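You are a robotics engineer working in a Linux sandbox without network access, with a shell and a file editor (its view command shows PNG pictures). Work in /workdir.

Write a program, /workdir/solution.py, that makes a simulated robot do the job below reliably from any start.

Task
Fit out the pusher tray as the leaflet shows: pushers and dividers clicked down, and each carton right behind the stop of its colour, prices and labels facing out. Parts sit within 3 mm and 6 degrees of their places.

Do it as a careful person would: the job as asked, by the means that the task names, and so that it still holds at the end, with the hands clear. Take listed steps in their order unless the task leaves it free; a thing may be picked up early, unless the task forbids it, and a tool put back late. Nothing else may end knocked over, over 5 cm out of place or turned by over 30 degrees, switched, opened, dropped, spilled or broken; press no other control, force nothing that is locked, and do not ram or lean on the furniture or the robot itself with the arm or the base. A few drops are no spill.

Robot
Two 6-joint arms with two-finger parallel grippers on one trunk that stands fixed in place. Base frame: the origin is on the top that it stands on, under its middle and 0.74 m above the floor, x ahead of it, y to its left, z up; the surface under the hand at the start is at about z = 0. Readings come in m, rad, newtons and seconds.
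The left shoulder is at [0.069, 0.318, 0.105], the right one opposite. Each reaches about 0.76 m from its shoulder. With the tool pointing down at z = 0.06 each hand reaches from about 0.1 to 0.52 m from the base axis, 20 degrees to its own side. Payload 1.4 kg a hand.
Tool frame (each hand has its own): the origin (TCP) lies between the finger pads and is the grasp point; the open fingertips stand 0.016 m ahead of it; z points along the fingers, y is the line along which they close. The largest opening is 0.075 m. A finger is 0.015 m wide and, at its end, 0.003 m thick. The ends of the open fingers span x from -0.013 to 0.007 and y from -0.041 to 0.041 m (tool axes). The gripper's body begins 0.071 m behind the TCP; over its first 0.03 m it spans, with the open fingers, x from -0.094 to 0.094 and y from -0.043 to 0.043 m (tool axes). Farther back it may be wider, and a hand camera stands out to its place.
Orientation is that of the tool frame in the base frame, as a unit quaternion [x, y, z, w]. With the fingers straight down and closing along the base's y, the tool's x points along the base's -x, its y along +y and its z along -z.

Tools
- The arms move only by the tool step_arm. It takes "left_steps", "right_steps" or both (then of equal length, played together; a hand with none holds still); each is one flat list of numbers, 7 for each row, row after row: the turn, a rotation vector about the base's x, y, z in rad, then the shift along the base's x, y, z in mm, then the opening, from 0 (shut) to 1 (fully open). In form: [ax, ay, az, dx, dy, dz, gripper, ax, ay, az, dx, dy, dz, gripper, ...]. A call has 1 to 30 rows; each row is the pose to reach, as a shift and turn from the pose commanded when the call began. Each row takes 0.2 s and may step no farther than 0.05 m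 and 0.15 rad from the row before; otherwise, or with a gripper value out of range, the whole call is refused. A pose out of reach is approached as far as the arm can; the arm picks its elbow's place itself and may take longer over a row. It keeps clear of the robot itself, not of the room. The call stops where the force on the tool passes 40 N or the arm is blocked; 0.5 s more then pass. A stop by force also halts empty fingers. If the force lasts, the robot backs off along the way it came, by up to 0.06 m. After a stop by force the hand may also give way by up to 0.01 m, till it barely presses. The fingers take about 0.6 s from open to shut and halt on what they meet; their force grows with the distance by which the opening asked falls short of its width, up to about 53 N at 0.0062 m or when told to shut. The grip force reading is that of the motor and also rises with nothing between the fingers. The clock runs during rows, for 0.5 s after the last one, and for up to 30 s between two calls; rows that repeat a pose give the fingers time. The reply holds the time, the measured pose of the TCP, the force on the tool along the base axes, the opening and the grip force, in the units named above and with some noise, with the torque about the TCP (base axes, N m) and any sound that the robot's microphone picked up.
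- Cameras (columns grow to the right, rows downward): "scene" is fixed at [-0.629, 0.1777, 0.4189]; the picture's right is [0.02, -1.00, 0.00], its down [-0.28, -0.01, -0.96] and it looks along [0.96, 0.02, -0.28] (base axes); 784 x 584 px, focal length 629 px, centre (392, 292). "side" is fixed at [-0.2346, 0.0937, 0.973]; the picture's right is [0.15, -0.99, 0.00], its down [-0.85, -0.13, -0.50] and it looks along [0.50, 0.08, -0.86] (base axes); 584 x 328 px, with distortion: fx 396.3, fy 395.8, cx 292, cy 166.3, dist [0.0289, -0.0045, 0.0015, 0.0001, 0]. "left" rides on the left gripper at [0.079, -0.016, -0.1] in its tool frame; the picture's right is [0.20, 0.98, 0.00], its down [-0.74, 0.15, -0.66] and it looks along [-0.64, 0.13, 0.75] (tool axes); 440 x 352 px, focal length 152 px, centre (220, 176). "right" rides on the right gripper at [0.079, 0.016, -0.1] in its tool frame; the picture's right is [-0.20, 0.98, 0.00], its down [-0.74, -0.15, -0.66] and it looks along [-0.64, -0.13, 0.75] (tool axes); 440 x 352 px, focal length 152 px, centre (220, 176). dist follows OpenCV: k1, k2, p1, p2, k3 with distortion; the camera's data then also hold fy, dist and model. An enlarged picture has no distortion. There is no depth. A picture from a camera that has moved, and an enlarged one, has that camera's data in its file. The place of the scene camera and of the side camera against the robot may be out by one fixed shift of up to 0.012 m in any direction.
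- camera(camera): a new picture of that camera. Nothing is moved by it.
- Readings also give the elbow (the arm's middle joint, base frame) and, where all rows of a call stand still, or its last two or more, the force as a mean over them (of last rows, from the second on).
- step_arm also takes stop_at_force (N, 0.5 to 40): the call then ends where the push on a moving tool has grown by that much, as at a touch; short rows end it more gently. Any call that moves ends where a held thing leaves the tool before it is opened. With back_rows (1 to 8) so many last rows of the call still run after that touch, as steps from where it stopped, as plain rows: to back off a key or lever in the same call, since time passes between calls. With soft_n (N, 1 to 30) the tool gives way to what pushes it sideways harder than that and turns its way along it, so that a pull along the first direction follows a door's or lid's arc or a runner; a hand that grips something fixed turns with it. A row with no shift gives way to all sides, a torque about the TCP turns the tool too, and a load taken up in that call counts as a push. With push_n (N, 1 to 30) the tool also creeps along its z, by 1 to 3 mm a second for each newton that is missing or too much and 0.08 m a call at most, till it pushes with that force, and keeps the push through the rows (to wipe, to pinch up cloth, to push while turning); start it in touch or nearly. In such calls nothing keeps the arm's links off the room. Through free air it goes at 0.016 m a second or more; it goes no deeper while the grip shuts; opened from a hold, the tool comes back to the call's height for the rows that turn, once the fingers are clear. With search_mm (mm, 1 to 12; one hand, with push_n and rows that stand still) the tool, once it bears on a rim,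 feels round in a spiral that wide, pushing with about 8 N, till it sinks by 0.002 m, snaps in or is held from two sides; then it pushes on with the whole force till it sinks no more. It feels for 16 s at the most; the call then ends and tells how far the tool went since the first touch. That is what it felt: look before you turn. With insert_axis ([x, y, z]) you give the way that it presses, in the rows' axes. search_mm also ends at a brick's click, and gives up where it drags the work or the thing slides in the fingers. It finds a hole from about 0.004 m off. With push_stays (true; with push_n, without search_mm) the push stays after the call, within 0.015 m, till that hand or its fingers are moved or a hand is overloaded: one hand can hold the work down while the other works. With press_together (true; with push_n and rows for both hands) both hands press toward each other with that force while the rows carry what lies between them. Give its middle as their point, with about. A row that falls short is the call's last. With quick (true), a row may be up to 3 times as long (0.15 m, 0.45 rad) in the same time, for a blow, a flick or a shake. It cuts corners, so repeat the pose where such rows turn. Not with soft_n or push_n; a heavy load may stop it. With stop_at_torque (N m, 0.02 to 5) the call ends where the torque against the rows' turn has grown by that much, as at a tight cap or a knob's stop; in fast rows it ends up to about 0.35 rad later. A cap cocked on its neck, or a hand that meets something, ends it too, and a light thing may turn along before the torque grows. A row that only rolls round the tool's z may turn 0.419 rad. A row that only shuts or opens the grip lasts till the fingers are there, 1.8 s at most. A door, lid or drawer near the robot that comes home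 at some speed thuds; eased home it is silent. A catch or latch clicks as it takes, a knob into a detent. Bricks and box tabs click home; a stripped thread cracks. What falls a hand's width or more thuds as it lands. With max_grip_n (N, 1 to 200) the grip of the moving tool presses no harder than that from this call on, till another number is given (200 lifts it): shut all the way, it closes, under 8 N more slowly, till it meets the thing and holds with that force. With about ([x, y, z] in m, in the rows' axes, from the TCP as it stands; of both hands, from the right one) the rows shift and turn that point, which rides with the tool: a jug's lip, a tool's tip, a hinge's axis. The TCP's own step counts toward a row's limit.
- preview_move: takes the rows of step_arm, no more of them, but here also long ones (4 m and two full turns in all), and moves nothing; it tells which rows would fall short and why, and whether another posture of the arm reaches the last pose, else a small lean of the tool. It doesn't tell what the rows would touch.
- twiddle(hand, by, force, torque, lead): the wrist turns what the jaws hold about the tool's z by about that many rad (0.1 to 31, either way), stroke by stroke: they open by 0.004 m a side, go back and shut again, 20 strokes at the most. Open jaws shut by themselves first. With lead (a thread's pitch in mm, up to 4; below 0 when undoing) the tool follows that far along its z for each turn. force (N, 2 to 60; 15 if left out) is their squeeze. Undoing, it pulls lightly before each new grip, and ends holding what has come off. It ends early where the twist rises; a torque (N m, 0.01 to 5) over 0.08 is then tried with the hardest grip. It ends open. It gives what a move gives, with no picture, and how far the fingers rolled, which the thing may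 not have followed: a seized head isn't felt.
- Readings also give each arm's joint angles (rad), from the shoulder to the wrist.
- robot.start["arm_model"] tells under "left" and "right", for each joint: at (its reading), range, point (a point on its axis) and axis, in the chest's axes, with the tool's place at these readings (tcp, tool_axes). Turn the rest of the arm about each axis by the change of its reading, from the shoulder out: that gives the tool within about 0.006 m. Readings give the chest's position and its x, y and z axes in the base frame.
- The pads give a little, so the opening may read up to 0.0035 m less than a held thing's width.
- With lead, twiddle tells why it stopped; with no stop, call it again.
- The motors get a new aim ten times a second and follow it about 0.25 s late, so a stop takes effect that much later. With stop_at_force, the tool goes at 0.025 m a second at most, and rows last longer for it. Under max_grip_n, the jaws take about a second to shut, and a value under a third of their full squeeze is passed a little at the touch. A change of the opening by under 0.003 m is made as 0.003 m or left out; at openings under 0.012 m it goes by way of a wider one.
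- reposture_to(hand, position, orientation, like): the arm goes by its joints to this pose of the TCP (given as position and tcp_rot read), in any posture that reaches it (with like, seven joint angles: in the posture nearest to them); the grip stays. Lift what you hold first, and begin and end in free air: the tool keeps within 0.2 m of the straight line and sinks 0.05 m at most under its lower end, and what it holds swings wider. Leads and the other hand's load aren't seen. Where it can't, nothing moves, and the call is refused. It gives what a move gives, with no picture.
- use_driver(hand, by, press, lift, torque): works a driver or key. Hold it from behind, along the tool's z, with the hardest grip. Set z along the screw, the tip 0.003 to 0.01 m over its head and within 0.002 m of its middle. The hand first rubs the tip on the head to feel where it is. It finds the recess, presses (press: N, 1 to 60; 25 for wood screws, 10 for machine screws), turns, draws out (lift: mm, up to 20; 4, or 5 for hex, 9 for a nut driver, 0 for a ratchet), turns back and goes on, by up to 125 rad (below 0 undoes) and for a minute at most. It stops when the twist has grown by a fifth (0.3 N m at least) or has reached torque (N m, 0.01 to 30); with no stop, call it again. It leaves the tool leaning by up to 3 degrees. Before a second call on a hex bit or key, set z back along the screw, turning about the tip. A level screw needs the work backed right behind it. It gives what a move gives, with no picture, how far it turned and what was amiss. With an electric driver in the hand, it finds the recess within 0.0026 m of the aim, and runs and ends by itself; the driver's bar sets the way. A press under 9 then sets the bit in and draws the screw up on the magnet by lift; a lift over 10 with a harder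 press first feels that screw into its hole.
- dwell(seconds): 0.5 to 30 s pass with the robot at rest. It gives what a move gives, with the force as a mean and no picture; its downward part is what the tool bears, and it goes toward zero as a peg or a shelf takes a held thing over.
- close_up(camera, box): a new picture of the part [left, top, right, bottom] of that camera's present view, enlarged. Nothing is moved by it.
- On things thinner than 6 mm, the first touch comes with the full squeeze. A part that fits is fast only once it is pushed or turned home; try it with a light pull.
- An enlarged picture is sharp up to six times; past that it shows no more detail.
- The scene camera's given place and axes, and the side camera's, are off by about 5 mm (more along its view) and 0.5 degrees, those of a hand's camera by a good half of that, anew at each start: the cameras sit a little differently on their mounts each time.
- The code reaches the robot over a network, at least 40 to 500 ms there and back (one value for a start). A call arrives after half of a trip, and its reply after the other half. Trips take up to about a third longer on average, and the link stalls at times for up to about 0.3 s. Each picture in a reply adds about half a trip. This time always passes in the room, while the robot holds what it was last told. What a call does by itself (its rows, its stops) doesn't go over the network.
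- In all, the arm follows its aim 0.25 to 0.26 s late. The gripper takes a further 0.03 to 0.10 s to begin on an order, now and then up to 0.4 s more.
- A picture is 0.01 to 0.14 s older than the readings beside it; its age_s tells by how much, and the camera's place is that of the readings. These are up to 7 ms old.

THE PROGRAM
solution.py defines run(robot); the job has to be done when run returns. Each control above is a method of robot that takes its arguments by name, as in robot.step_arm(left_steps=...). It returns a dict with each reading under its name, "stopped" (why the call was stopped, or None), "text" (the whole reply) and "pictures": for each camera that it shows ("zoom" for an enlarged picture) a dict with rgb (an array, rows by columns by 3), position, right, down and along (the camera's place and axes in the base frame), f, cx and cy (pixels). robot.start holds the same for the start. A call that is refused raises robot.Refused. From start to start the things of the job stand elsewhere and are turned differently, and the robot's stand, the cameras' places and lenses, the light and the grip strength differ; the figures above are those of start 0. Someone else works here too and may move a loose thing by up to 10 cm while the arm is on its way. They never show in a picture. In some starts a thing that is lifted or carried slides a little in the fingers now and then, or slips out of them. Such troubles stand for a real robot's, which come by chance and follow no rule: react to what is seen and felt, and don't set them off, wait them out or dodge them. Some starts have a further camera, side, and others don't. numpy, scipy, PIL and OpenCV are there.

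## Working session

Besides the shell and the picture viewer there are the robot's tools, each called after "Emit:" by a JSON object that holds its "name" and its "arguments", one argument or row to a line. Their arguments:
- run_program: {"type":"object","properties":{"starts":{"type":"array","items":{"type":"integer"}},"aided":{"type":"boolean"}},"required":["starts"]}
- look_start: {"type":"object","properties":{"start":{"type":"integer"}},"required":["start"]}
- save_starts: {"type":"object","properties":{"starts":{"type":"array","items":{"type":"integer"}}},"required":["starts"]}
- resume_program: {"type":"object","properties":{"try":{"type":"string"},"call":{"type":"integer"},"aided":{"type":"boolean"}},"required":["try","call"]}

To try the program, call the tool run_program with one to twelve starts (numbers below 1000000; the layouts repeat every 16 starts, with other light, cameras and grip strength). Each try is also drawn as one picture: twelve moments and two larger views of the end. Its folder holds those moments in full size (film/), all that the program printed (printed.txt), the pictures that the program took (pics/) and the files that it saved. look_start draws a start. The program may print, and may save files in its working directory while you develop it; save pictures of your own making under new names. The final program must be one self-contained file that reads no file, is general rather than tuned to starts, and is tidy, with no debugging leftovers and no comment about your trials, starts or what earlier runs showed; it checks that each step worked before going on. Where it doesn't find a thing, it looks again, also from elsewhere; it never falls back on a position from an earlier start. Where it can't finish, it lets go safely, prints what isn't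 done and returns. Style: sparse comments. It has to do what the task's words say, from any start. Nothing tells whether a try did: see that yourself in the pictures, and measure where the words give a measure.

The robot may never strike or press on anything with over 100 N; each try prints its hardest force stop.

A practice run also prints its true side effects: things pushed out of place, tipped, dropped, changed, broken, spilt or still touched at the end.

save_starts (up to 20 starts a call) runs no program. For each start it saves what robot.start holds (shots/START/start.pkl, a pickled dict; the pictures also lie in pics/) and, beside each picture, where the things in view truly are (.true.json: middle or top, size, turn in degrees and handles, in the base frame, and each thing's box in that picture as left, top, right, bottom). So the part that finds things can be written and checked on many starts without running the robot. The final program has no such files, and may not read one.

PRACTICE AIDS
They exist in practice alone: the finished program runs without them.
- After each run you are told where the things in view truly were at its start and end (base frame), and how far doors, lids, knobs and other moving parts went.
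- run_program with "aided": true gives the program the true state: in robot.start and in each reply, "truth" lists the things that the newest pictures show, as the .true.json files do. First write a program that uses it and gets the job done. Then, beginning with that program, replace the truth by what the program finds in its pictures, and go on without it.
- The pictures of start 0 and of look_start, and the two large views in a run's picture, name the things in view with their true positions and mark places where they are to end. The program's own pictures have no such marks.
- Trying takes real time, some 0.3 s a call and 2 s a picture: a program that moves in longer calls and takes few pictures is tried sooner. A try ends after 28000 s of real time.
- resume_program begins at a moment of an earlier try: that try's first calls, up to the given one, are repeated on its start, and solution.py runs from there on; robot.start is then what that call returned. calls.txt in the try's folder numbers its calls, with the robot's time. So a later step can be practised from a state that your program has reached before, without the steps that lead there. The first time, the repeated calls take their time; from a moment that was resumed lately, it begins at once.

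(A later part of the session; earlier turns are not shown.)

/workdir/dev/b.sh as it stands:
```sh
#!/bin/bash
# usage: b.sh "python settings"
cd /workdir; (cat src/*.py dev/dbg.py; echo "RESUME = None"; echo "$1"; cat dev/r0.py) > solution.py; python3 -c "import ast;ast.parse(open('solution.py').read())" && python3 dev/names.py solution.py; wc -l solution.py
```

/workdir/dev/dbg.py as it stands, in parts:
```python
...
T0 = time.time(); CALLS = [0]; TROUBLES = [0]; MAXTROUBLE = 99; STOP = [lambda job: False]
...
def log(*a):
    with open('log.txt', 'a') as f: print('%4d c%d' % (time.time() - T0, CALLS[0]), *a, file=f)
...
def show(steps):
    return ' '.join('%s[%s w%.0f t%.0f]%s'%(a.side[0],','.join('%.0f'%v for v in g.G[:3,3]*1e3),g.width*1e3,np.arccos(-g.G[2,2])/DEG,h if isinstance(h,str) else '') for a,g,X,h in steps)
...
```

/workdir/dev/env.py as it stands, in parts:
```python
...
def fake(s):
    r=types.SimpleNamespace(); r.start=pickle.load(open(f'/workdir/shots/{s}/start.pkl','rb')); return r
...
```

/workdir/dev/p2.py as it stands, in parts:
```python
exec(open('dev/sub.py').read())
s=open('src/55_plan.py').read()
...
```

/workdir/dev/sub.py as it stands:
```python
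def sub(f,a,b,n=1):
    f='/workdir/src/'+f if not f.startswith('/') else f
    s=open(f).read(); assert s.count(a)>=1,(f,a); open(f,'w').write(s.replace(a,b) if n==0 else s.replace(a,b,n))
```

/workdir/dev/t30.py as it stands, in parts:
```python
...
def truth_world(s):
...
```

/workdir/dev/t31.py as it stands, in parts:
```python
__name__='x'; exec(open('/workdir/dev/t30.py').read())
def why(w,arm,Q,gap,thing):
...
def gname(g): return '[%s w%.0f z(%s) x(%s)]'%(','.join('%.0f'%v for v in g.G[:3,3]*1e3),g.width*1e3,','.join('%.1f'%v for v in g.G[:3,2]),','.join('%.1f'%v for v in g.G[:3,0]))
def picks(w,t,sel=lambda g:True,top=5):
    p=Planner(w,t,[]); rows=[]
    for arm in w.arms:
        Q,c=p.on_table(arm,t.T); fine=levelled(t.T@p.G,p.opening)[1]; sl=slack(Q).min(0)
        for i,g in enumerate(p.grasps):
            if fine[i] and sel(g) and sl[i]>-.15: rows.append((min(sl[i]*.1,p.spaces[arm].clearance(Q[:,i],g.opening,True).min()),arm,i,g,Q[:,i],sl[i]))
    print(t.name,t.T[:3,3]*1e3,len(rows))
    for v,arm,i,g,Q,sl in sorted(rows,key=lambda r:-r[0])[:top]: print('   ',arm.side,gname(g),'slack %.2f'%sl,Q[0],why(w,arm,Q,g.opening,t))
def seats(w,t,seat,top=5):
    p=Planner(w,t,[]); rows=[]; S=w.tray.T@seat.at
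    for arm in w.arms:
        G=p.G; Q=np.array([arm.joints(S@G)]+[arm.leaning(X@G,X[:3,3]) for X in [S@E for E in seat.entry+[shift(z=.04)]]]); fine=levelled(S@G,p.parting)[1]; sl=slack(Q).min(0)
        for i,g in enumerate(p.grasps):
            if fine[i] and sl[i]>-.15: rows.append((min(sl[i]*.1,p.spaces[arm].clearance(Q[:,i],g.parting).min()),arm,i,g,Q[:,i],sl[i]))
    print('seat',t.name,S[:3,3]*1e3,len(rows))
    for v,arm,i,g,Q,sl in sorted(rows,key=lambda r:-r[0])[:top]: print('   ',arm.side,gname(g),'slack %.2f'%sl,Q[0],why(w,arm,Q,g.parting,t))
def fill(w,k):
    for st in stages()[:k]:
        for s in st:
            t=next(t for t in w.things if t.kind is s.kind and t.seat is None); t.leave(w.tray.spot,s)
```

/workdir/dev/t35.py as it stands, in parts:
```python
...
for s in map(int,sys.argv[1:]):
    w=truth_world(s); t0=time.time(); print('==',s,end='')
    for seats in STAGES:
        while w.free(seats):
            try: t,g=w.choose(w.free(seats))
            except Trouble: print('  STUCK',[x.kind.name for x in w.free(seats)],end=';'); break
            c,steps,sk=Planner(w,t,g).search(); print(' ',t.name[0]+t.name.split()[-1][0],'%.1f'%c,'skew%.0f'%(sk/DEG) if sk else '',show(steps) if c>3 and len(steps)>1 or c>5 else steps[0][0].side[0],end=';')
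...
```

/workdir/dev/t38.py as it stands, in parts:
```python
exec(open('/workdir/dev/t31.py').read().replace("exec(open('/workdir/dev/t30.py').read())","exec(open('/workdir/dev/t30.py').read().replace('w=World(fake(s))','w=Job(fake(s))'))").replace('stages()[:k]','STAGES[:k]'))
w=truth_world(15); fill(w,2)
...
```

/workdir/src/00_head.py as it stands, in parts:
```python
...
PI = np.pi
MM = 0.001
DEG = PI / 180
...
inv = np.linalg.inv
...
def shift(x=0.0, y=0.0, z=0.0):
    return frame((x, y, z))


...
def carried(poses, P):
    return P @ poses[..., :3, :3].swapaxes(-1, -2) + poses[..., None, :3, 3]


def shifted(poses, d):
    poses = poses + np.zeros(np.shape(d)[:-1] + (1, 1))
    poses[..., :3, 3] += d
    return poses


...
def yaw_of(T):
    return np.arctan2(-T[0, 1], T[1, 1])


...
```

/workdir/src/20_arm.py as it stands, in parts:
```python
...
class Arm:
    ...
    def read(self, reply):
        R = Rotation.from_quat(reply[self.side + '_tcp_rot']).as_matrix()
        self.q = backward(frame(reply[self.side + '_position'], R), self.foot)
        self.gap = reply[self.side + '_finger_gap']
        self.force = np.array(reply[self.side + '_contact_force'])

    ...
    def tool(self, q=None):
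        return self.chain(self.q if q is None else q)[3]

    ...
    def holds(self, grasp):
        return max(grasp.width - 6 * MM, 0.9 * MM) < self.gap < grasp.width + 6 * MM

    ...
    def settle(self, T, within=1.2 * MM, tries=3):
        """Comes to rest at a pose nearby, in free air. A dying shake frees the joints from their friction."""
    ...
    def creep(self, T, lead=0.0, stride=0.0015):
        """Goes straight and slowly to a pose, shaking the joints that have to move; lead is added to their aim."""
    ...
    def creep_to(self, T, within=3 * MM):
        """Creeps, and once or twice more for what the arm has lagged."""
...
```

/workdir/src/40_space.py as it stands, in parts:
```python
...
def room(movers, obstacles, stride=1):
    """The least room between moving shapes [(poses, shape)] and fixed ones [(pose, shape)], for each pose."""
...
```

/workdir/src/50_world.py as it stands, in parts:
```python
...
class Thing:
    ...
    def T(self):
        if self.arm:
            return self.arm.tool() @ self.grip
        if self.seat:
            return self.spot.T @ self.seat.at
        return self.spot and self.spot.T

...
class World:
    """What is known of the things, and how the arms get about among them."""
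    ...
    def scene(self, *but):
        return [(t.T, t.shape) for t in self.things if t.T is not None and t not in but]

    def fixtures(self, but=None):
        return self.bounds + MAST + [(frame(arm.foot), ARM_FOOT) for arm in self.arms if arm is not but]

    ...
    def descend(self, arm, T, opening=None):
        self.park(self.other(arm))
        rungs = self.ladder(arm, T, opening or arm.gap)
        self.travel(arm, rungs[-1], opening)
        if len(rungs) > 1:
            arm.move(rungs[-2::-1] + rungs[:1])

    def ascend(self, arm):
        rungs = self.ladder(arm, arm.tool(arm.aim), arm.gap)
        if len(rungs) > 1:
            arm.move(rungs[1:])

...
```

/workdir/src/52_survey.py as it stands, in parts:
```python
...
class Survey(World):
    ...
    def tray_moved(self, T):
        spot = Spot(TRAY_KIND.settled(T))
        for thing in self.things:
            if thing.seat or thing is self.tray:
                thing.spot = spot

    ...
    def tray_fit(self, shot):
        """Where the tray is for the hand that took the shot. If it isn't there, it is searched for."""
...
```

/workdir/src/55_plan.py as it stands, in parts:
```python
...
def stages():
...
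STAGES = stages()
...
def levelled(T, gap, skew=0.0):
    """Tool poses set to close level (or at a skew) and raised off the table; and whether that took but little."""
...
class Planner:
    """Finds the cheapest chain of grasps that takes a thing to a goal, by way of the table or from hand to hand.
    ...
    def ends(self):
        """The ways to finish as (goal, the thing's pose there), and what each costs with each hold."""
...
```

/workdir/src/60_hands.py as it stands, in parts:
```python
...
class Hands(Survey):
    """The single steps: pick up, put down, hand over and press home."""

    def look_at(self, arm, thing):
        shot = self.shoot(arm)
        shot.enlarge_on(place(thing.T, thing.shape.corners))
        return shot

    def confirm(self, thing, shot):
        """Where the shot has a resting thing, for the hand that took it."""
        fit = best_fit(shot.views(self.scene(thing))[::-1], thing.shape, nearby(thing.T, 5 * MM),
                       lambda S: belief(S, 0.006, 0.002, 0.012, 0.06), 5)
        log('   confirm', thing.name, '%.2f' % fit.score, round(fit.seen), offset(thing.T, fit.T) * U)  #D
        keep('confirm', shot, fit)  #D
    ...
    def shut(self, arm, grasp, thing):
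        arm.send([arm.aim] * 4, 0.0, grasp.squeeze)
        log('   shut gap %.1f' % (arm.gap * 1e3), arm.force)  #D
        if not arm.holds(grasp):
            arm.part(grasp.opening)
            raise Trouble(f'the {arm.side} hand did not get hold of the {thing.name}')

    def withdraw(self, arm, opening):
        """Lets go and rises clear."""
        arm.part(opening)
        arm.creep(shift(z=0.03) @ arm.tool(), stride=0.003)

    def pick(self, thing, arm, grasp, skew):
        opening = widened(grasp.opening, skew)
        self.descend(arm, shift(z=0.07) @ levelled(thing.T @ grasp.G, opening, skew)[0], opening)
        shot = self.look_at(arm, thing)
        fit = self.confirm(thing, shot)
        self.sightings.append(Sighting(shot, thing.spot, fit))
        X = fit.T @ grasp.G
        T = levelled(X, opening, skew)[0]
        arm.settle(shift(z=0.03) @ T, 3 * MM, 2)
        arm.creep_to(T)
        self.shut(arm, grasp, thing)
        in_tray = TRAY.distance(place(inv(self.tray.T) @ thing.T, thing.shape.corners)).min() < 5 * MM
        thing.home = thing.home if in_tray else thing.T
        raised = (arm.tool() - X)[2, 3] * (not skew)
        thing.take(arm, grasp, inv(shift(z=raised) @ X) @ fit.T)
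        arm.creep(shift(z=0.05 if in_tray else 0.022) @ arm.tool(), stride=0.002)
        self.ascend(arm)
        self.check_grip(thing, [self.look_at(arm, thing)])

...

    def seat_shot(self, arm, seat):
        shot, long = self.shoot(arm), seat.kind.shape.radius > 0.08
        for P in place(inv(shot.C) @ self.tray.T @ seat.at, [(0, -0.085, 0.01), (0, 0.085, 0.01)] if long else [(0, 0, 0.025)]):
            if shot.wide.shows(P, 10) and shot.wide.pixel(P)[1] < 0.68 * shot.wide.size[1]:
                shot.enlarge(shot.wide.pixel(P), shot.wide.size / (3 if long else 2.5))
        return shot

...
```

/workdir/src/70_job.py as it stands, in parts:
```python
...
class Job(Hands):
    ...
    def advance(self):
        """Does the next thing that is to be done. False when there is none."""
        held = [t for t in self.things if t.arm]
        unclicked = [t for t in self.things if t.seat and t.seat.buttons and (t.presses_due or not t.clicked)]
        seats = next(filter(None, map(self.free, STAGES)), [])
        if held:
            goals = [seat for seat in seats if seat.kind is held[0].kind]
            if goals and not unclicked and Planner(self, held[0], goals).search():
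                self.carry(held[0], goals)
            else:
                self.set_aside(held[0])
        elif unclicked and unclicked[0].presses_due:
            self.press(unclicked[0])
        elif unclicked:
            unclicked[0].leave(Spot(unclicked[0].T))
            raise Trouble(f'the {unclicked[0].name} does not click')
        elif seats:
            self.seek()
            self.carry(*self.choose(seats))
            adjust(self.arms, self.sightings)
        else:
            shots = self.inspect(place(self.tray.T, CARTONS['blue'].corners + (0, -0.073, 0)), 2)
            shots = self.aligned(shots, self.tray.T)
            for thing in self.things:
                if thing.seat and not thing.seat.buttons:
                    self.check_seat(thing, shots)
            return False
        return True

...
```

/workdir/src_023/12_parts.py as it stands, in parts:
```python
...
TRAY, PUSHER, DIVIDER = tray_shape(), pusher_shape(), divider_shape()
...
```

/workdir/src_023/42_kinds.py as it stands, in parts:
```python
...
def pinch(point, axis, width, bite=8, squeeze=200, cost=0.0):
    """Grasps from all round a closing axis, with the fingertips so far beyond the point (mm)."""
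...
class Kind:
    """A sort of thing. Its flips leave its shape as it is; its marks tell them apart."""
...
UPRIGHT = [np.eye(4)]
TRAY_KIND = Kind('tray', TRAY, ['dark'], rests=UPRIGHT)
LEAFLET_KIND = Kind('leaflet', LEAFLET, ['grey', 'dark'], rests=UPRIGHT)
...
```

```bash
cd /workdir; cat > dev/t44.py <<'E'
exec(open('/workdir/dev/t31.py').read().replace("exec(open('/workdir/dev/t30.py').read())","exec(open('/workdir/dev/t30.py').read().replace('w=World(fake(s))','w=Job(fake(s))'))").replace('stages()[:k]','STAGES[:k]'))
np.set_printoptions(precision=2,suppress=True,linewidth=200)
for s in (15,5):
    w=truth_world(s); fill(w,2); print('==',s,'tray',w.tray.T[:3,3],yaw_of(w.tray.T)/DEG,'holder',w.holder.T[:3,3],yaw_of(w.holder.T)/DEG,[(t.name,t.T[:2,3]) for t in w.things[3:6]])
    for c in (0,1,2):
        t=w.things[6+c]; seats(w,t,STAGES[2][c],6); picks(w,t)
        p=Planner(w,t,[STAGES[2][c]]); f=p.ends[1].min(0); print('FIN',[(p.holds[i][0].side,gname(p.holds[i][1]),round(f[i],1)) for i in np.argsort(f)[:5] if f[i]<99])
        f=p.picks[0]; print('PICK',[(p.holds[i][0].side,gname(p.holds[i][1]),round(f[i],1)) for i in np.argsort(f)[:5] if f[i]<99])
E
python3 dev/t44.py
```

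```text
== 15 tray [0.23 0.31 0.  ] -93.0 holder [0.16 0.59 0.  ] -91.0 [('red carton', array([0.14, 0.02])), ('green carton', array([0.18, 0.14])), ('blue carton', array([0.07, 0.13]))]
seat red stop [142.78 375.75  12.3 ] 119
    left [13,0,49 w4 z(0.0,0.0,-1.0) x(1.0,0.0,0.0)] slack 0.16 [ 0.9  -0.53  2.47  1.21  1.57 -0.62] f1-divider 5 f1-divider 8
    left [10,0,49 w4 z(0.3,0.0,-1.0) x(1.0,0.0,0.3)] slack 0.11 [ 1.05 -0.26  2.39  1.25  1.69 -0.46] f1-divider 2 f1-divider 3
    left [13,0,42 w4 z(0.0,0.0,-1.0) x(1.0,0.0,0.0)] slack 0.19 [ 0.9  -0.53  2.49  1.18  1.57 -0.62] f1-divider 5 f1-divider 7
    left [11,0,42 w4 z(0.3,0.0,-1.0) x(1.0,0.0,0.3)] slack 0.14 [ 1.05 -0.26  2.41  1.22  1.69 -0.46] f1-divider 1 f1-divider 3
    left [-0,0,49 w4 z(0.0,0.0,-1.0) x(1.0,0.0,0.0)] slack 0.19 [ 0.95 -0.48  2.44  1.18  1.57 -0.57] f1-divider 1 f2-divider 11
    left [-13,0,49 w4 z(0.0,0.0,-1.0) x(1.0,0.0,0.0)] slack 0.21 [ 1.   -0.43  2.42  1.16  1.57 -0.52] f1-divider 0 f2-divider 11
red stop [163. 512.  12.] 84
    left [13,0,49 w4 z(0.0,0.0,-1.0) x(1.0,0.0,0.0)] slack 0.20 [ 1.17  0.    2.08  1.06  1.57 -0.39] f1-stop holder 21 f2-stop holder 21
    left [3,0,49 w4 z(-0.3,0.0,-1.0) x(1.0,0.0,-0.3)] slack 0.40 [ 1.11 -0.19  2.24  0.85  1.46 -0.43] f1-stop holder 19 f2-stop holder 19
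    left [16,0,49 w4 z(-0.3,0.0,-1.0) x(1.0,0.0,-0.3)] slack 0.38 [ 1.09 -0.24  2.28  0.87  1.45 -0.45] f1-stop holder 19 f2-stop holder 19
    left [-8,0,48 w4 z(-0.5,0.0,-0.9) x(0.9,0.0,-0.5)] slack 0.58 [ 1.04 -0.37  2.42  0.63  1.32 -0.45] f1-stop holder 18 f2-stop holder 18
    left [5,0,48 w4 z(-0.5,0.0,-0.9) x(0.9,0.0,-0.5)] slack 0.55 [ 1.01 -0.42  2.45  0.66  1.31 -0.48] f1-stop holder 18 f2-stop holder 18
FIN [('left', '[13,0,49 w4 z(0.0,0.0,-1.0) x(1.0,0.0,0.0)]', np.float64(1.5)), ('left', '[13,0,42 w4 z(0.0,0.0,-1.0) x(1.0,0.0,0.0)]', np.float64(2.6)), ('left', '[10,0,49 w4 z(0.3,0.0,-1.0) x(1.0,0.0,0.3)]', np.float64(2.8)), ('left', '[11,0,42 w4 z(0.3,0.0,-1.0) x(1.0,0.0,0.3)]', np.float64(3.5)), ('left', '[-0,0,49 w4 z(0.0,0.0,-1.0) x(1.0,0.0,0.0)]', np.float64(3.9))]
PICK [('left', '[-0,0,42 w4 z(0.0,0.0,-1.0) x(1.0,0.0,0.0)]', np.float64(0.0)), ('left', '[-2,0,42 w4 z(0.3,0.0,-1.0) x(1.0,0.0,0.3)]', np.float64(0.3)), ('left', '[13,0,42 w4 z(0.0,0.0,-1.0) x(1.0,0.0,0.0)]', np.float64(0.3)), ('left', '[2,0,42 w4 z(-0.3,0.0,-1.0) x(1.0,0.0,-0.3)]', np.float64(0.3)), ('left', '[-0,0,49 w4 z(0.0,0.0,-1.0) x(1.0,0.0,0.0)]', np.float64(0.5))]
seat green stop [139.84 319.53  12.3 ] 116
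    right [-8,0,44 w4 z(-0.9,0.0,-0.5) x(0.5,0.0,-0.9)] slack 0.35 [ 1.43  0.79  1.33 -0.02  1.49 -0.05] cam-divider 1 f1-divider 1
    right [6,0,40 w4 z(-0.7,0.0,-0.7) x(0.7,0.0,-0.7)] slack 0.12 [ 1.43  0.91  0.95  0.49  1.51 -0.06] cam-blue carton -0 f1-divider 2
    right [-10,0,46 w4 z(-0.7,0.0,-0.7) x(0.7,0.0,-0.7)] slack 0.10 [ 1.43  1.02  0.73  0.61  1.51 -0.06] f1-divider -0 palm-otherarm 2
    right [-11,0,40 w4 z(-0.7,0.0,-0.7) x(0.7,0.0,-0.7)] slack 0.10 [ 1.43  1.02  0.74  0.59  1.51 -0.06] f1-divider -1 palm-otherarm 2
    right [7,0,38 w4 z(-0.9,0.0,-0.5) x(0.5,0.0,-0.9)] slack 0.41 [ 1.42  0.74  1.45 -0.09  1.49 -0.05] f1-divider -1 cam-blue carton -0
    left [-23,0,40 w4 z(0.7,0.0,-0.7) x(0.7,0.0,0.7)] slack 0.04 [ 1.13  0.21  2.34  1.33  1.84 -0.28] f1-divider -1 f1-divider -1
green stop [165. 668.  12.] 70
    left [-14,0,49 w4 z(-0.3,0.0,-1.0) x(1.0,0.0,-0.3)] slack 0.35 [ 1.3   0.42  1.55  0.91  1.51 -0.24] f1-stop holder 19 f2-stop holder 19
    left [3,0,49 w4 z(-0.3,0.0,-1.0) x(1.0,0.0,-0.3)] slack 0.37 [ 1.29  0.36  1.64  0.89  1.5  -0.25] f1-stop holder 19 f2-stop holder 19
    left [-12,0,48 w4 z(-0.5,0.0,-0.9) x(0.9,0.0,-0.5)] slack 0.56 [ 1.27  0.2   1.9   0.53  1.43 -0.25] f1-stop holder 18 f2-stop holder 18
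    left [5,0,48 w4 z(-0.5,0.0,-0.9) x(0.9,0.0,-0.5)] slack 0.60 [ 1.25  0.15  1.97  0.52  1.42 -0.26] f1-stop holder 18 f2-stop holder 18
    left [20,0,49 w4 z(-0.3,0.0,-1.0) x(1.0,0.0,-0.3)] slack 0.40 [ 1.28  0.3   1.72  0.87  1.5  -0.27] f1-blue stop 18 f2-blue stop 18
FIN [('right', '[-8,0,44 w4 z(-0.9,0.0,-0.5) x(0.5,0.0,-0.9)]', np.float64(5.9))]
PICK [('left', '[-0,0,42 w4 z(0.0,0.0,-1.0) x(1.0,0.0,0.0)]', np.float64(0.0)), ('left', '[2,0,42 w4 z(-0.3,0.0,-1.0) x(1.0,0.0,-0.3)]', np.float64(0.3)), ('left', '[-17,0,42 w4 z(0.0,0.0,-1.0) x(1.0,0.0,0.0)]', np.float64(0.4)), ('left', '[17,0,42 w4 z(0.0,0.0,-1.0) x(1.0,0.0,0.0)]', np.float64(0.4)), ('left', '[-0,0,49 w4 z(0.0,0.0,-1.0) x(1.0,0.0,0.0)]', np.float64(0.5))]
seat blue stop [136.47 255.31  12.3 ] 124
    right [5,0,48 w4 z(-0.5,0.0,-0.9) x(0.9,0.0,-0.5)] slack 0.10 [ 1.43  0.87  0.88  0.87  1.52 -0.08] cam-blue carton 4 f1-divider 12
    right [4,0,41 w4 z(-0.5,0.0,-0.9) x(0.9,0.0,-0.5)] slack 0.10 [ 1.43  0.88  0.9   0.85  1.52 -0.08] cam-blue carton 3 f1-divider 10
    right [7,0,46 w4 z(-0.7,0.0,-0.7) x(0.7,0.0,-0.7)] slack 0.40 [ 1.42  0.61  1.45  0.3   1.5  -0.07] cam-blue carton 1 f1-divider 5
    right [6,0,40 w4 z(-0.7,0.0,-0.7) x(0.7,0.0,-0.7)] slack 0.40 [ 1.42  0.62  1.46  0.28  1.5  -0.07] cam-blue carton 0 f1-divider 3
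    right [25,0,41 w4 z(-0.5,0.0,-0.9) x(0.9,0.0,-0.5)] slack 0.20 [ 1.42  0.76  1.1   0.76  1.52 -0.08] f1-divider 0 cam-blue carton 4
    right [26,0,48 w4 z(-0.5,0.0,-0.9) x(0.9,0.0,-0.5)] slack 0.18 [ 1.42  0.75  1.09  0.78  1.52 -0.08] f1-divider -0 cam-blue carton 10
blue stop [164. 590.  12.] 77
    left [3,0,49 w4 z(-0.3,0.0,-1.0) x(1.0,0.0,-0.3)] slack 0.43 [ 1.22  0.09  1.98  0.83  1.49 -0.32] f1-stop holder 19 f2-stop holder 19
    left [24,0,49 w4 z(-0.3,0.0,-1.0) x(1.0,0.0,-0.3)] slack 0.43 [ 1.2   0.01  2.06  0.82  1.48 -0.34] f1-stop holder 19 f2-stop holder 19
    left [5,0,48 w4 z(-0.5,0.0,-0.9) x(0.9,0.0,-0.5)] slack 0.71 [ 1.16 -0.13  2.25  0.53  1.38 -0.34] f1-stop holder 18 f2-stop holder 18
    left [7,0,46 w4 z(-0.7,0.0,-0.7) x(0.7,0.0,-0.7)] slack 0.49 [ 1.09 -0.31  2.51  0.22  1.25 -0.34] f1-stop holder 18 f2-stop holder 18
    left [21,0,49 w4 z(0.0,0.0,-1.0) x(1.0,0.0,0.0)] slack 0.17 [ 1.25  0.25  1.8   1.09  1.57 -0.3 ] f1-stop holder 21 f2-stop holder 21
FIN [('right', '[4,0,41 w4 z(-0.5,0.0,-0.9) x(0.9,0.0,-0.5)]', np.float64(2.3)), ('right', '[5,0,48 w4 z(-0.5,0.0,-0.9) x(0.9,0.0,-0.5)]', np.float64(2.5)), ('right', '[7,0,46 w4 z(-0.7,0.0,-0.7) x(0.7,0.0,-0.7)]', np.float64(4.8))]
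PICK [('left', '[-0,0,42 w4 z(0.0,0.0,-1.0) x(1.0,0.0,0.0)]', np.float64(0.0)), ('left', '[2,0,42 w4 z(-0.3,0.0,-1.0) x(1.0,0.0,-0.3)]', np.float64(0.3)), ('left', '[-0,0,49 w4 z(0.0,0.0,-1.0) x(1.0,0.0,0.0)]', np.float64(0.5)), ('left', '[21,0,42 w4 z(0.0,0.0,-1.0) x(1.0,0.0,0.0)]', np.float64(0.5)), ('left', '[-2,0,42 w4 z(0.3,0.0,-1.0) x(1.0,0.0,0.3)]', np.float64(0.7))]
== 5 tray [0.25 0.25 0.  ] -97.0 holder [0.2  0.52 0.  ] -74.0 [('red carton', array([0.22, 0.03])), ('green carton', array([0.08, 0.16])), ('blue carton', array([0.11, 0.01]))]
seat red stop [163.78 328.39  12.3 ] 132
    left [10,0,49 w4 z(0.3,0.0,-1.0) x(1.0,0.0,0.3)] slack 0.10 [ 0.74 -0.37  2.46  1.25  1.74 -0.69] f1-divider 2 f1-divider 3
    left [11,0,42 w4 z(0.3,0.0,-1.0) x(1.0,0.0,0.3)] slack 0.13 [ 0.74 -0.36  2.48  1.22  1.74 -0.69] f1-divider 1 f1-divider 3
    left [-0,0,49 w4 z(0.0,0.0,-1.0) x(1.0,0.0,0.0)] slack 0.15 [ 0.58 -0.56  2.48  1.22  1.57 -0.87] f1-divider 1 palm-self 9
    left [-13,0,49 w4 z(0.0,0.0,-1.0) x(1.0,0.0,0.0)] slack 0.17 [ 0.65 -0.52  2.46  1.2   1.57 -0.79] f1-divider 0 f2-divider 11
    left [-13,0,42 w4 z(0.0,0.0,-1.0) x(1.0,0.0,0.0)] slack 0.20 [ 0.65 -0.51  2.49  1.17  1.57 -0.79] f1-divider 0 f2-divider 11
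    left [8,0,48 w4 z(0.5,0.0,-0.9) x(0.9,0.0,0.5)] slack 0.06 [ 0.87 -0.1   2.4   1.29  1.85 -0.51] f1-divider -0 f1-divider 3
red stop [216. 446.  12.] 121
    left [3,0,49 w4 z(-0.3,0.0,-1.0) x(1.0,0.0,-0.3)] slack 0.26 [ 0.74 -0.24  2.27  0.99  1.34 -1.1 ] f1-stop holder 19 f2-stop holder 19
    left [16,0,49 w4 z(-0.3,0.0,-1.0) x(1.0,0.0,-0.3)] slack 0.24 [ 0.68 -0.26  2.29  1.01  1.33 -1.15] f1-stop holder 19 f2-stop holder 19
    left [13,0,49 w4 z(0.0,0.0,-1.0) x(1.0,0.0,0.0)] slack 0.18 [ 0.87 -0.13  2.2   1.07  1.57 -0.98] f1-stop holder 21 f2-stop holder 21
    left [-0,0,49 w4 z(0.0,0.0,-1.0) x(1.0,0.0,0.0)] slack 0.19 [ 0.92 -0.1   2.18  1.06  1.57 -0.93] f1-blue stop 18 f2-blue stop 18
    left [-10,0,49 w4 z(-0.3,0.0,-1.0) x(-1.0,0.0,0.3)] slack 0.24 [ 0.4  -0.27  2.39  1.    1.31  1.69] f1-divider 17 f2-divider 17
FIN [('left', '[10,0,49 w4 z(0.3,0.0,-1.0) x(1.0,0.0,0.3)]', np.float64(2.8)), ('left', '[11,0,42 w4 z(0.3,0.0,-1.0) x(1.0,0.0,0.3)]', np.float64(3.5)), ('left', '[-0,0,49 w4 z(0.0,0.0,-1.0) x(1.0,0.0,0.0)]', np.float64(3.9))]
PICK [('left', '[-0,0,42 w4 z(0.0,0.0,-1.0) x(1.0,0.0,0.0)]', np.float64(0.0)), ('left', '[-0,0,42 w4 z(0.0,0.0,-1.0) x(-1.0,0.0,-0.0)]', np.float64(0.1)), ('left', '[-2,0,42 w4 z(0.3,0.0,-1.0) x(1.0,0.0,0.3)]', np.float64(0.3)), ('left', '[13,0,42 w4 z(0.0,0.0,-1.0) x(-1.0,0.0,-0.0)]', np.float64(0.3)), ('left', '[13,0,42 w4 z(0.0,0.0,-1.0) x(1.0,0.0,0.0)]', np.float64(0.3))]
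seat green stop [156.92 272.51  12.3 ] 136
    right [21,0,41 w4 z(-0.5,0.0,-0.9) x(0.9,0.0,-0.5)] slack 0.10 [ 1.4   0.89  0.87  0.86  1.55 -0.04] f1-divider 0 cam-green carton 3
    right [22,0,48 w4 z(-0.5,0.0,-0.9) x(0.9,0.0,-0.5)] slack 0.10 [ 1.4   0.89  0.85  0.88  1.55 -0.04] f1-divider -0 cam-green carton 3
    right [5,0,48 w4 z(-0.5,0.0,-0.9) x(0.9,0.0,-0.5)] slack 0.02 [ 1.4   1.03  0.59  1.    1.55 -0.04] cam-green carton -1 f1-divider 9
    left [3,0,49 w4 z(-0.3,0.0,-1.0) x(1.0,0.0,-0.3)] slack 0.03 [-0.31 -0.69  2.51  1.37  1.31 -1.76] f2-self 6 palm-self 7
    right [4,0,41 w4 z(-0.5,0.0,-0.9) x(0.9,0.0,-0.5)] slack 0.04 [ 1.4   1.03  0.62  0.97  1.55 -0.04] cam-green carton -1 f1-divider 7
    left [20,0,49 w4 z(-0.3,0.0,-1.0) x(-1.0,0.0,0.3)] slack 0.11 [-1.   -0.35  2.45  1.25  1.41  0.67] palm-green carton -1 f2-divider -1
green stop [173. 596.  12.] 85
    left [-14,0,49 w4 z(-0.3,0.0,-1.0) x(1.0,0.0,-0.3)] slack 0.38 [ 1.23  0.18  1.87  0.88  1.42 -0.6 ] f1-stop holder 19 f2-stop holder 19
    left [3,0,49 w4 z(-0.3,0.0,-1.0) x(1.0,0.0,-0.3)] slack 0.39 [ 1.2   0.13  1.93  0.87  1.41 -0.63] f1-stop holder 19 f2-stop holder 19
    left [-12,0,48 w4 z(-0.5,0.0,-0.9) x(0.9,0.0,-0.5)] slack 0.64 [ 1.14  0.    2.11  0.61  1.24 -0.64] f1-stop holder 18 f2-stop holder 18
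    left [5,0,48 w4 z(-0.5,0.0,-0.9) x(0.9,0.0,-0.5)] slack 0.62 [ 1.1  -0.04  2.16  0.63  1.22 -0.68] f1-stop holder 18 f2-stop holder 18
    left [20,0,49 w4 z(-0.3,0.0,-1.0) x(1.0,0.0,-0.3)] slack 0.38 [ 1.17  0.08  1.98  0.87  1.41 -0.67] f2-blue stop 18 f1-blue stop 18
FIN []
PICK [('left', '[-0,0,42 w4 z(0.0,0.0,-1.0) x(1.0,0.0,0.0)]', np.float64(0.0)), ('left', '[2,0,42 w4 z(-0.3,0.0,-1.0) x(1.0,0.0,-0.3)]', np.float64(0.4)), ('left', '[-2,0,42 w4 z(0.3,0.0,-1.0) x(1.0,0.0,0.3)]', np.float64(0.4)), ('left', '[-17,0,42 w4 z(0.0,0.0,-1.0) x(1.0,0.0,0.0)]', np.float64(0.4)), ('left', '[17,0,42 w4 z(0.0,0.0,-1.0) x(1.0,0.0,0.0)]', np.float64(0.4))]
seat blue stop [149.09 208.69  12.3 ] 150
    right [5,0,48 w4 z(-0.5,0.0,-0.9) x(0.9,0.0,-0.5)] slack 0.29 [ 1.39  0.64  1.27  0.7   1.54 -0.05] f2-green carton 8 palm-green carton 9
    left [-21,0,49 w4 z(0.0,0.0,-1.0) x(-1.0,0.0,-0.0)] slack 0.18 [-0.92 -0.5   2.45  1.19  1.57  0.77] f2-divider 5 f1-green carton 6
    left [-21,0,42 w4 z(0.0,0.0,-1.0) x(-1.0,0.0,-0.0)] slack 0.21 [-0.92 -0.5   2.48  1.16  1.57  0.77] f2-divider 5 f1-green carton 5
    left [-0,0,49 w4 z(0.0,0.0,-1.0) x(-1.0,0.0,-0.0)] slack 0.21 [-1.02 -0.43  2.41  1.16  1.57  0.68] f2-divider 7 f1-green carton 8
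    right [4,0,41 w4 z(-0.5,0.0,-0.9) x(0.9,0.0,-0.5)] slack 0.30 [ 1.39  0.65  1.28  0.68  1.54 -0.05] palm-green carton 2 f2-green carton 9
    right [24,0,49 w4 z(-0.3,0.0,-1.0) x(1.0,0.0,-0.3)] slack 0.10 [ 1.39  0.88  0.81  1.19  1.56 -0.05] f1-divider 2 f2-green carton 5
blue stop [195. 521.  12.] 114
    left [21,0,49 w4 z(0.0,0.0,-1.0) x(1.0,0.0,0.0)] slack 0.20 [ 1.08  0.05  2.04  1.06  1.57 -0.77] f1-stop holder 21 f2-stop holder 21
    left [3,0,49 w4 z(-0.3,0.0,-1.0) x(1.0,0.0,-0.3)] slack 0.35 [ 1.01 -0.08  2.14  0.9   1.38 -0.82] f1-stop holder 19 f2-stop holder 19
    left [24,0,49 w4 z(-0.3,0.0,-1.0) x(1.0,0.0,-0.3)] slack 0.33 [ 0.95 -0.13  2.18  0.92  1.37 -0.88] f1-stop holder 19 f2-stop holder 19
    left [-0,0,49 w4 z(0.0,0.0,-1.0) x(1.0,0.0,0.0)] slack 0.19 [ 1.13  0.1   1.97  1.06  1.57 -0.72] f1-green stop 21 f2-green stop 21
    left [5,0,48 w4 z(-0.5,0.0,-0.9) x(0.9,0.0,-0.5)] slack 0.49 [ 0.86 -0.22  2.3   0.76  1.14 -0.92] f1-stop holder 18 f2-stop holder 18
FIN [('right', '[5,0,48 w4 z(-0.5,0.0,-0.9) x(0.9,0.0,-0.5)]', np.float64(1.2)), ('left', '[-21,0,42 w4 z(0.0,0.0,-1.0) x(-1.0,0.0,-0.0)]', np.float64(1.7)), ('left', '[-0,0,49 w4 z(0.0,0.0,-1.0) x(-1.0,0.0,-0.0)]', np.float64(1.9)), ('left', '[-21,0,49 w4 z(0.0,0.0,-1.0) x(-1.0,0.0,-0.0)]', np.float64(2.2)), ('right', '[4,0,41 w4 z(-0.5,0.0,-0.9) x(0.9,0.0,-0.5)]', np.float64(2.8))]
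PICK [('left', '[-0,0,42 w4 z(0.0,0.0,-1.0) x(1.0,0.0,0.0)]', np.float64(0.0)), ('left', '[-2,0,42 w4 z(0.3,0.0,-1.0) x(1.0,0.0,0.3)]', np.float64(0.3)), ('left', '[2,0,42 w4 z(-0.3,0.0,-1.0) x(1.0,0.0,-0.3)]', np.float64(0.4)), ('left', '[-0,0,49 w4 z(0.0,0.0,-1.0) x(1.0,0.0,0.0)]', np.float64(0.5)), ('left', '[21,0,42 w4 z(0.0,0.0,-1.0) x(1.0,0.0,0.0)]', np.float64(0.5))]
```

Emit:
{"name": "look_start", "arguments": {
  "start": 15
}}

```text
clock: 0.0
left_position: [0.4, 0.292, 0.1162]
left_tcp_rot: [-0.004, 1.0, -0.011, 0.002]
left_contact_force: [-0.1, 0.0, -0.5]
left_wrist_torque: [-0.01, -0.04, 0.03]
left_finger_gap: 0.075
left_grasp_force: 0.0
left_joint angles: [0.01, 0.433, 0.0, 1.33, 1.374, 1.55, 0.017]
left_elbow: [0.191, 0.2991, 0.3449]
right_position: [0.4, -0.2929, 0.123]
right_tcp_rot: [0.003, 1.0, 0.008, -0.003]
right_contact_force: [-0.1, 0.5, 1.4]
right_wrist_torque: [0.03, 0.01, 0.01]
right_finger_gap: 0.075
right_grasp_force: 0.0
right_joint angles: [0.01, 0.445, 0.0, 1.288, 1.412, 1.555, 0.016]
right_elbow: [0.1939, -0.299, 0.343]
chest position: [0.0002, 0.0, 0.1051]
chest axes: [[1.0, 0.0, 0.0], [0.0, 1.0, 0.0], [0.0, 0.0, 1.0]]
pictures: runs/025_start15/pics/000_scene.png, runs/025_start15/pics/000_right.png, runs/025_start15/pics/000_left.png, runs/025_start15/pics/000_side.png
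```

View /workdir/runs/025_start15/pics/000_side.png

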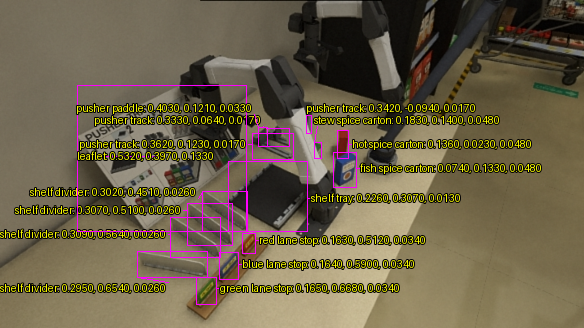

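View /workdir/runs/025_start15/pics/000_scene.png

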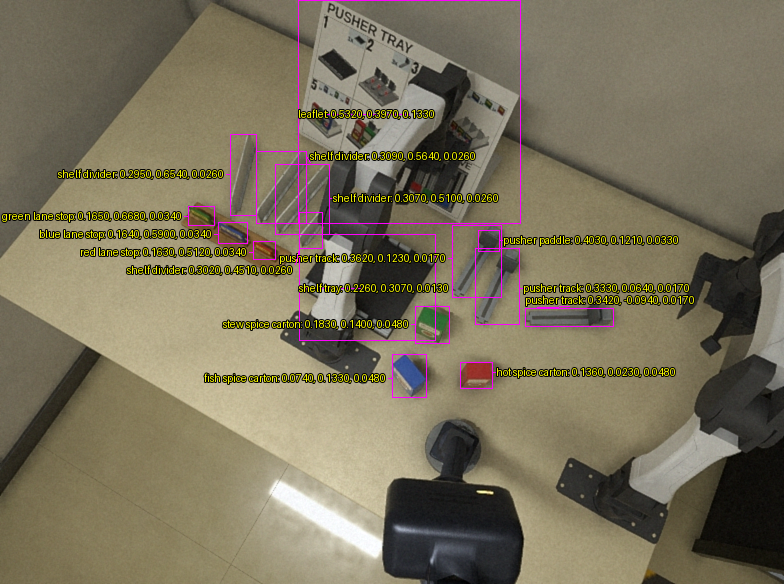

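```bash
cd /workdir; cat > dev/t45.py <<'E'
exec(open('/workdir/dev/t31.py').read().replace("exec(open('/workdir/dev/t30.py').read())","exec(open('/workdir/dev/t30.py').read().replace('w=World(fake(s))','w=Job(fake(s))'))").replace('stages()[:k]','STAGES[:k]'))
np.set_printoptions(precision=2,suppress=True,linewidth=200)
for s in range(16):
    w=truth_world(s); fill(w,2); T0=w.tray.T.copy()
    print('==',s,'dist',np.array([np.linalg.norm((T0@x.at)[:2,3]-w.arms[0].foot[:2]) for x in STAGES[2]]))
    for dx,dy in ((0,0),(0,.03),(0,.042),(.02,.037),(-.02,.037),(0,.07)) if s in (5,7,15) else ((0,0),):
        w.tray.spot.T=T0@shift(dx,dy); out=[]
        for st,k in ((STAGES[2],6),(STAGES[3],3)):
          for c in (0,1,2):
            t=w.things[k+c]; p=Planner(w,t,[st[c]]); f=p.ends[1].min(0); i=f.argmin(); out.append('%s%.1f(%d)'%(p.holds[i][0].side[0],f[i],(f<4).sum()))
        print('  ',dx,dy,*out)
E
python3 dev/t45.py
```

```text
== 0 dist [0.3  0.26 0.23]
   0 0 l1.0(10) l0.3(19) l0.2(23) l0.0(35) l0.0(55) l0.0(43)
== 1 dist [0.17 0.15 0.15]
   0 0 l1.0(15) l0.3(22) l0.2(17) l0.0(35) l0.0(32) l0.0(26)
== 2 dist [0.35 0.31 0.26]
   0 0 l1.0(8) l0.3(14) l0.2(12) l0.2(21) l0.0(32) l0.0(42)
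== 3 dist [0.31 0.29 0.28]
   0 0 l1.0(17) l0.3(28) l0.2(31) l0.0(44) l0.0(53) l0.0(49)
== 4 dist [0.37 0.33 0.29]
   0 0 l1.0(8) l0.3(13) l0.2(13) l0.2(19) l0.0(37) l0.0(32)
== 5 dist [0.11 0.1  0.13]
   0 0 l2.8(3) linf(0) r1.2(8) l0.0(11) l0.1(16) l0.0(33)
   0 0.03 l1.0(17) l0.3(24) l0.2(22) l0.0(22) l0.0(26) l0.0(42)
   0 0.042 l1.0(17) l0.3(24) l0.2(22) l0.0(28) l0.0(34) l0.0(43)
   0.02 0.037 l1.0(19) l0.3(25) l0.2(21) l0.0(25) l0.0(33) l0.0(45)
   -0.02 0.037 l1.0(17) l0.3(26) l0.2(24) l0.0(33) l0.0(26) l0.0(41)
   0 0.07 l1.0(18) l0.3(26) l0.2(22) l0.0(38) l0.0(42) l0.0(40)
== 6 dist [0.31 0.28 0.27]
   0 0 l1.0(16) l0.3(26) l0.2(29) l0.0(42) l0.0(53) l0.0(55)
== 7 dist [0.24 0.27 0.31]
   0 0 l1.0(18) l0.3(21) l0.2(23) l0.0(57) l0.0(62) l0.0(46)
   0 0.03 l1.0(18) l0.3(22) l0.2(23) l0.0(60) l0.0(61) l0.0(46)
   0 0.042 l1.0(21) l0.3(22) l0.2(23) l0.0(61) l0.0(61) l0.1(49)
   0.02 0.037 l1.0(18) l0.3(21) l0.2(21) l0.0(63) l0.0(58) l0.2(42)
   -0.02 0.037 l1.0(21) l0.3(24) l0.2(21) l0.0(56) l0.0(63) l0.0(49)
   0 0.07 l1.0(21) l0.3(24) l0.2(22) l0.0(59) l0.0(58) l0.2(47)
== 8 dist [0.14 0.13 0.14]
   0 0 l1.0(15) l0.3(22) l0.2(18) l0.0(24) l0.0(19) l0.0(24)
== 9 dist [0.33 0.29 0.25]
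   0 0 l1.0(10) l0.3(14) l0.2(14) l0.0(22) l0.0(45) l0.0(36)
== 10 dist [0.18 0.17 0.17]
   0 0 l1.0(20) l0.3(29) l0.2(23) l0.0(43) l0.0(47) l0.0(50)
== 11 dist [0.31 0.28 0.25]
   0 0 l1.0(10) l0.3(22) l0.2(21) l0.0(36) l0.0(55) l0.0(46)
== 12 dist [0.33 0.31 0.29]
   0 0 l1.0(15) l0.3(23) l0.2(21) l0.0(40) l0.0(50) l0.0(35)
== 13 dist [0.15 0.13 0.13]
   0 0 l1.0(14) l0.3(24) l0.2(19) l0.0(31) l0.0(21) l0.0(17)
== 14 dist [0.38 0.33 0.29]
   0 0 l1.0(8) l0.3(10) l0.2(11) l0.2(20) l0.0(33) l0.0(29)
== 15 dist [0.11 0.08 0.09]
   0 0 l1.5(5) r5.9(0) r2.3(2) l0.0(12) r1.7(6) r1.2(5)
   0 0.03 l1.0(8) l0.9(9) l0.5(11) l0.0(22) l0.0(13) l0.0(13)
   0 0.042 l1.0(13) l0.3(22) l0.2(17) l0.0(26) l0.0(20) l0.0(16)
   0.02 0.037 l1.0(13) l0.7(16) l0.2(13) l0.0(19) l0.0(16) l0.0(22)
   -0.02 0.037 l1.0(11) l0.7(20) l0.2(16) l0.0(30) l0.0(21) l0.0(9)
   0 0.07 l1.0(15) l0.3(22) l0.2(17) l0.0(34) l0.0(33) l0.0(28)
```

```bash
cd /workdir; cat > dev/p3.py <<'E'
exec(open('dev/sub.py').read())
sub('42_kinds.py',"TRAY_KIND = Kind('tray', TRAY, ['dark'], rests=UPRIGHT)","TRAY_KIND = Kind('tray', TRAY, ['dark'], rests=UPRIGHT, pinches=[pinch((x, 84.3, 21), 'y', 8, 6) for x in (-25, 9)])")
sub('60_hands.py','''    def seat_shot(self''','''    def cramped(self):
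        """The shift, well under 5 cm, that takes the stops' slots out from under the arms' elbows; or None."""
        ways = np.array([(d * np.cos(a), d * np.sin(a), 0) for d in (0, 0.022, 0.03, 0.038) for a in np.arange(24) * PI / 12])
        X = shifted(self.tray.T, ways)
        slots = carried(X, np.array([seat.at[:3, 3] for seat in STAGES[2]]))
        far = np.min([np.linalg.norm(slots - arm.foot, axis=2) for arm in self.arms], axis=(0, 2))
        clear = room([(X, TRAY)], self.scene(self.tray) + self.fixtures())
        cost = (0.132 - far).clip(0) + 0.4 * np.linalg.norm(ways, axis=1) + (0.02 - clear).clip(0) + (clear < 0.008)
        return ways[cost.argmin()] if far[0] < 0.118 and ways[cost.argmin()].any() else None

    def slide_tray(self):
        """Draws the empty tray along by its rear rail."""
        tray, planner = self.tray, Planner(self, self.tray, [])
        arm, grasp = planner.holds[planner.picks[0].argmin()]
        if planner.picks[0].min() == np.inf or len(tray.failed_holds) > 2:
            self.tray_shift = None
            return
        tray.failed_holds.append((arm, grasp))
        self.descend(arm, shift(z=0.07) @ tray.T @ grasp.G, grasp.opening)
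        T = self.tray_fit(self.look_at(arm, tray)) @ grasp.G
        way, self.tray_shift = self.cramped(), None
        if way is not None:
            self.tray_shift = way
            arm.settle(shift(z=0.03) @ T, 3 * MM, 2)
            arm.creep_to(T)
            self.shut(arm, grasp, tray)
            start, self.tray_shift = arm.tool(), None
            arm.creep(shift(*way) @ start)
            self.tray_moved(arm.tool() @ inv(start) @ tray.T)
            self.withdraw(arm, grasp.opening)
            self.tray_fit(self.look_at(arm, tray))
        self.ascend(arm)

    def seat_shot(self''')
E
python3 dev/p3.py; python3 - <<'E'
exec(open('/workdir/dev/sub.py').read())
s=open('/workdir/src/60_hands.py').read()
a=s.index('    def cramped(self)'); b=s.index('    def seat_shot(self')
s=s[:a]+'''    def elbow_room(self):
        """The shift of the tray, well under 5 cm, that takes the stops' slots away from the arms' feet; or None."""
        ways = np.array([(d * np.cos(a), d * np.sin(a), 0) for d in (0, 0.022, 0.03, 0.038) for a in np.arange(24) * PI / 12])
        X = shifted(self.tray.T, ways)
        slots = carried(X, np.array([seat.at[:3, 3] for seat in STAGES[2]]))
        far = np.min([np.linalg.norm(slots - arm.foot, axis=2) for arm in self.arms], axis=(0, 2))
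        clear = room([(X, TRAY)], self.scene(self.tray) + self.fixtures())
        cost = (0.132 - far).clip(0) + 0.4 * np.linalg.norm(ways, axis=1) + (0.02 - clear).clip(0) + (clear < 0.008)
        return ways[cost.argmin()] if far[0] < 0.118 and ways[cost.argmin()].any() else None

    def slide_tray(self):
        """Draws the empty tray along by its rear rail. That is done once at the most."""
        tray, way, planner = self.tray, self.elbow_room(), Planner(self, self.tray, [])
        if way is None or planner.picks[0].min() == np.inf or len(tray.failed_holds) > 3:
            self.may_slide = False
            return
        arm, grasp = planner.holds[planner.picks[0].argmin()]
        tray.failed_holds.append((arm, grasp))
        self.descend(arm, shift(z=0.07) @ tray.T @ grasp.G, grasp.opening)
        self.close_on(arm, grasp, tray, self.tray_fit(self.look_at(arm, tray)) @ grasp.G)
        start, self.may_slide = arm.tool(), False
        arm.creep(shift(*way) @ start)
        log('   slid', way * 1e3, (arm.tool() - start)[:3, 3] * 1e3, arm.force)  #D
        self.tray_moved(arm.tool() @ inv(start) @ tray.T)
        self.withdraw(arm, grasp.opening)
        self.ascend(arm)
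        self.tray_fit(self.look_at(arm, tray))

'''+s[b:]
open('/workdir/src/60_hands.py','w').write(s)
sub('60_hands.py','''        arm.settle(shift(z=0.03) @ T, 3 * MM, 2)
        arm.creep_to(T)
        self.shut(arm, grasp, thing)
        in_tray''','''        self.close_on(arm, grasp, thing, T)
        in_tray''')
sub('60_hands.py','''        T = levelled(X, opening, skew)[0]
        self.close_on(arm, grasp, thing, T)
''','''        self.close_on(arm, grasp, thing, levelled(X, opening, skew)[0])
''')
sub('60_hands.py','''    def withdraw(self''','''    def close_on(self, arm, grasp, thing, T):
        arm.settle(shift(z=0.03) @ T, 3 * MM, 2)
        arm.creep_to(T)
        self.shut(arm, grasp, thing)

    def withdraw(self''')
sub('60_hands.py','''press home."""

''','''press home."""

    may_slide = True

''')
sub('70_job.py','''        elif seats:
''','''        elif self.may_slide:
            self.slide_tray()
        elif seats:
''')
sub('/workdir/dev/t35.py',"print('==',s,end='')\n","print('==',s,end='')\n    way=w.elbow_room()\n    if way is not None:\n        p=Planner(w,w.tray,[]); i=p.picks[0].argmin(); print(' slide',way*1e3,p.picks[0][i],show([(*p.holds[i],0,0)]),end=''); w.tray_moved(shift(*way)@w.tray.T)\n")
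E
dev/b.sh "MAXTROUBLE=8"; python3 dev/t35.py 15 5 8 13
```

```text
undefined {} attrs {'PROBES', 'CELL'}
unused ['persistent_id', 'persistent_load']
2377 solution.py
== 15 slide [38.  0.  0.] 0.0 l[-25,84,31 w8 t0]  pp 1.2  l;  pp 0.9  l;  pp 3.9  r[0,65,28 w25 t0]table l[0,65,28 w25 t0];  dd 1.0  l;  dd 1.0  l;  dd 1.3  l;  dd 1.3  l;  bs 1.0  l;  rs 1.4  l;  gs 1.6  l;  rc 0.3  l;  gc 0.3  l;  bc 0.6  l; 5s
== 5 slide [28.98 -7.76  0.  ] 0.0 l[-25,84,31 w8 t0]  pp 1.1  l;  pp 1.4  l;  pp 2.8  l;  dd 1.0  l;  dd 1.0  l;  dd 1.0  l;  dd 1.0  l;  gs 0.6  l;  rs 1.4  l;  bs 1.1  l;  bc 0.0  l;  rc 0.3  l;  gc 1.0  l; 3s
== 8  pp 0.9  l;  pp 0.9  l;  pp 4.2  r[0,69,27 w25 t30]table l[0,65,28 w25 t0];  dd 1.0  l;  dd 1.0  l;  dd 1.1  l;  dd 1.0  l;  gs 0.6  l;  rs 1.4  l;  bs 1.0  l;  bc 0.1  l;  gc 0.5  l;  rc 1.0  l; 5s
== 13  pp 0.9  l;  pp 0.9  l;  pp 5.2  r[0,69,27 w25 t30]table l[0,65,28 w25 t0];  dd 1.0  l;  dd 1.0  l;  dd 1.0  l;  dd 1.0  l;  gs 0.6  l;  bs 0.8  l;  rs 1.4  l;  bc 0.2  l;  gc 0.9  l;  rc 1.5  l; 5s
```

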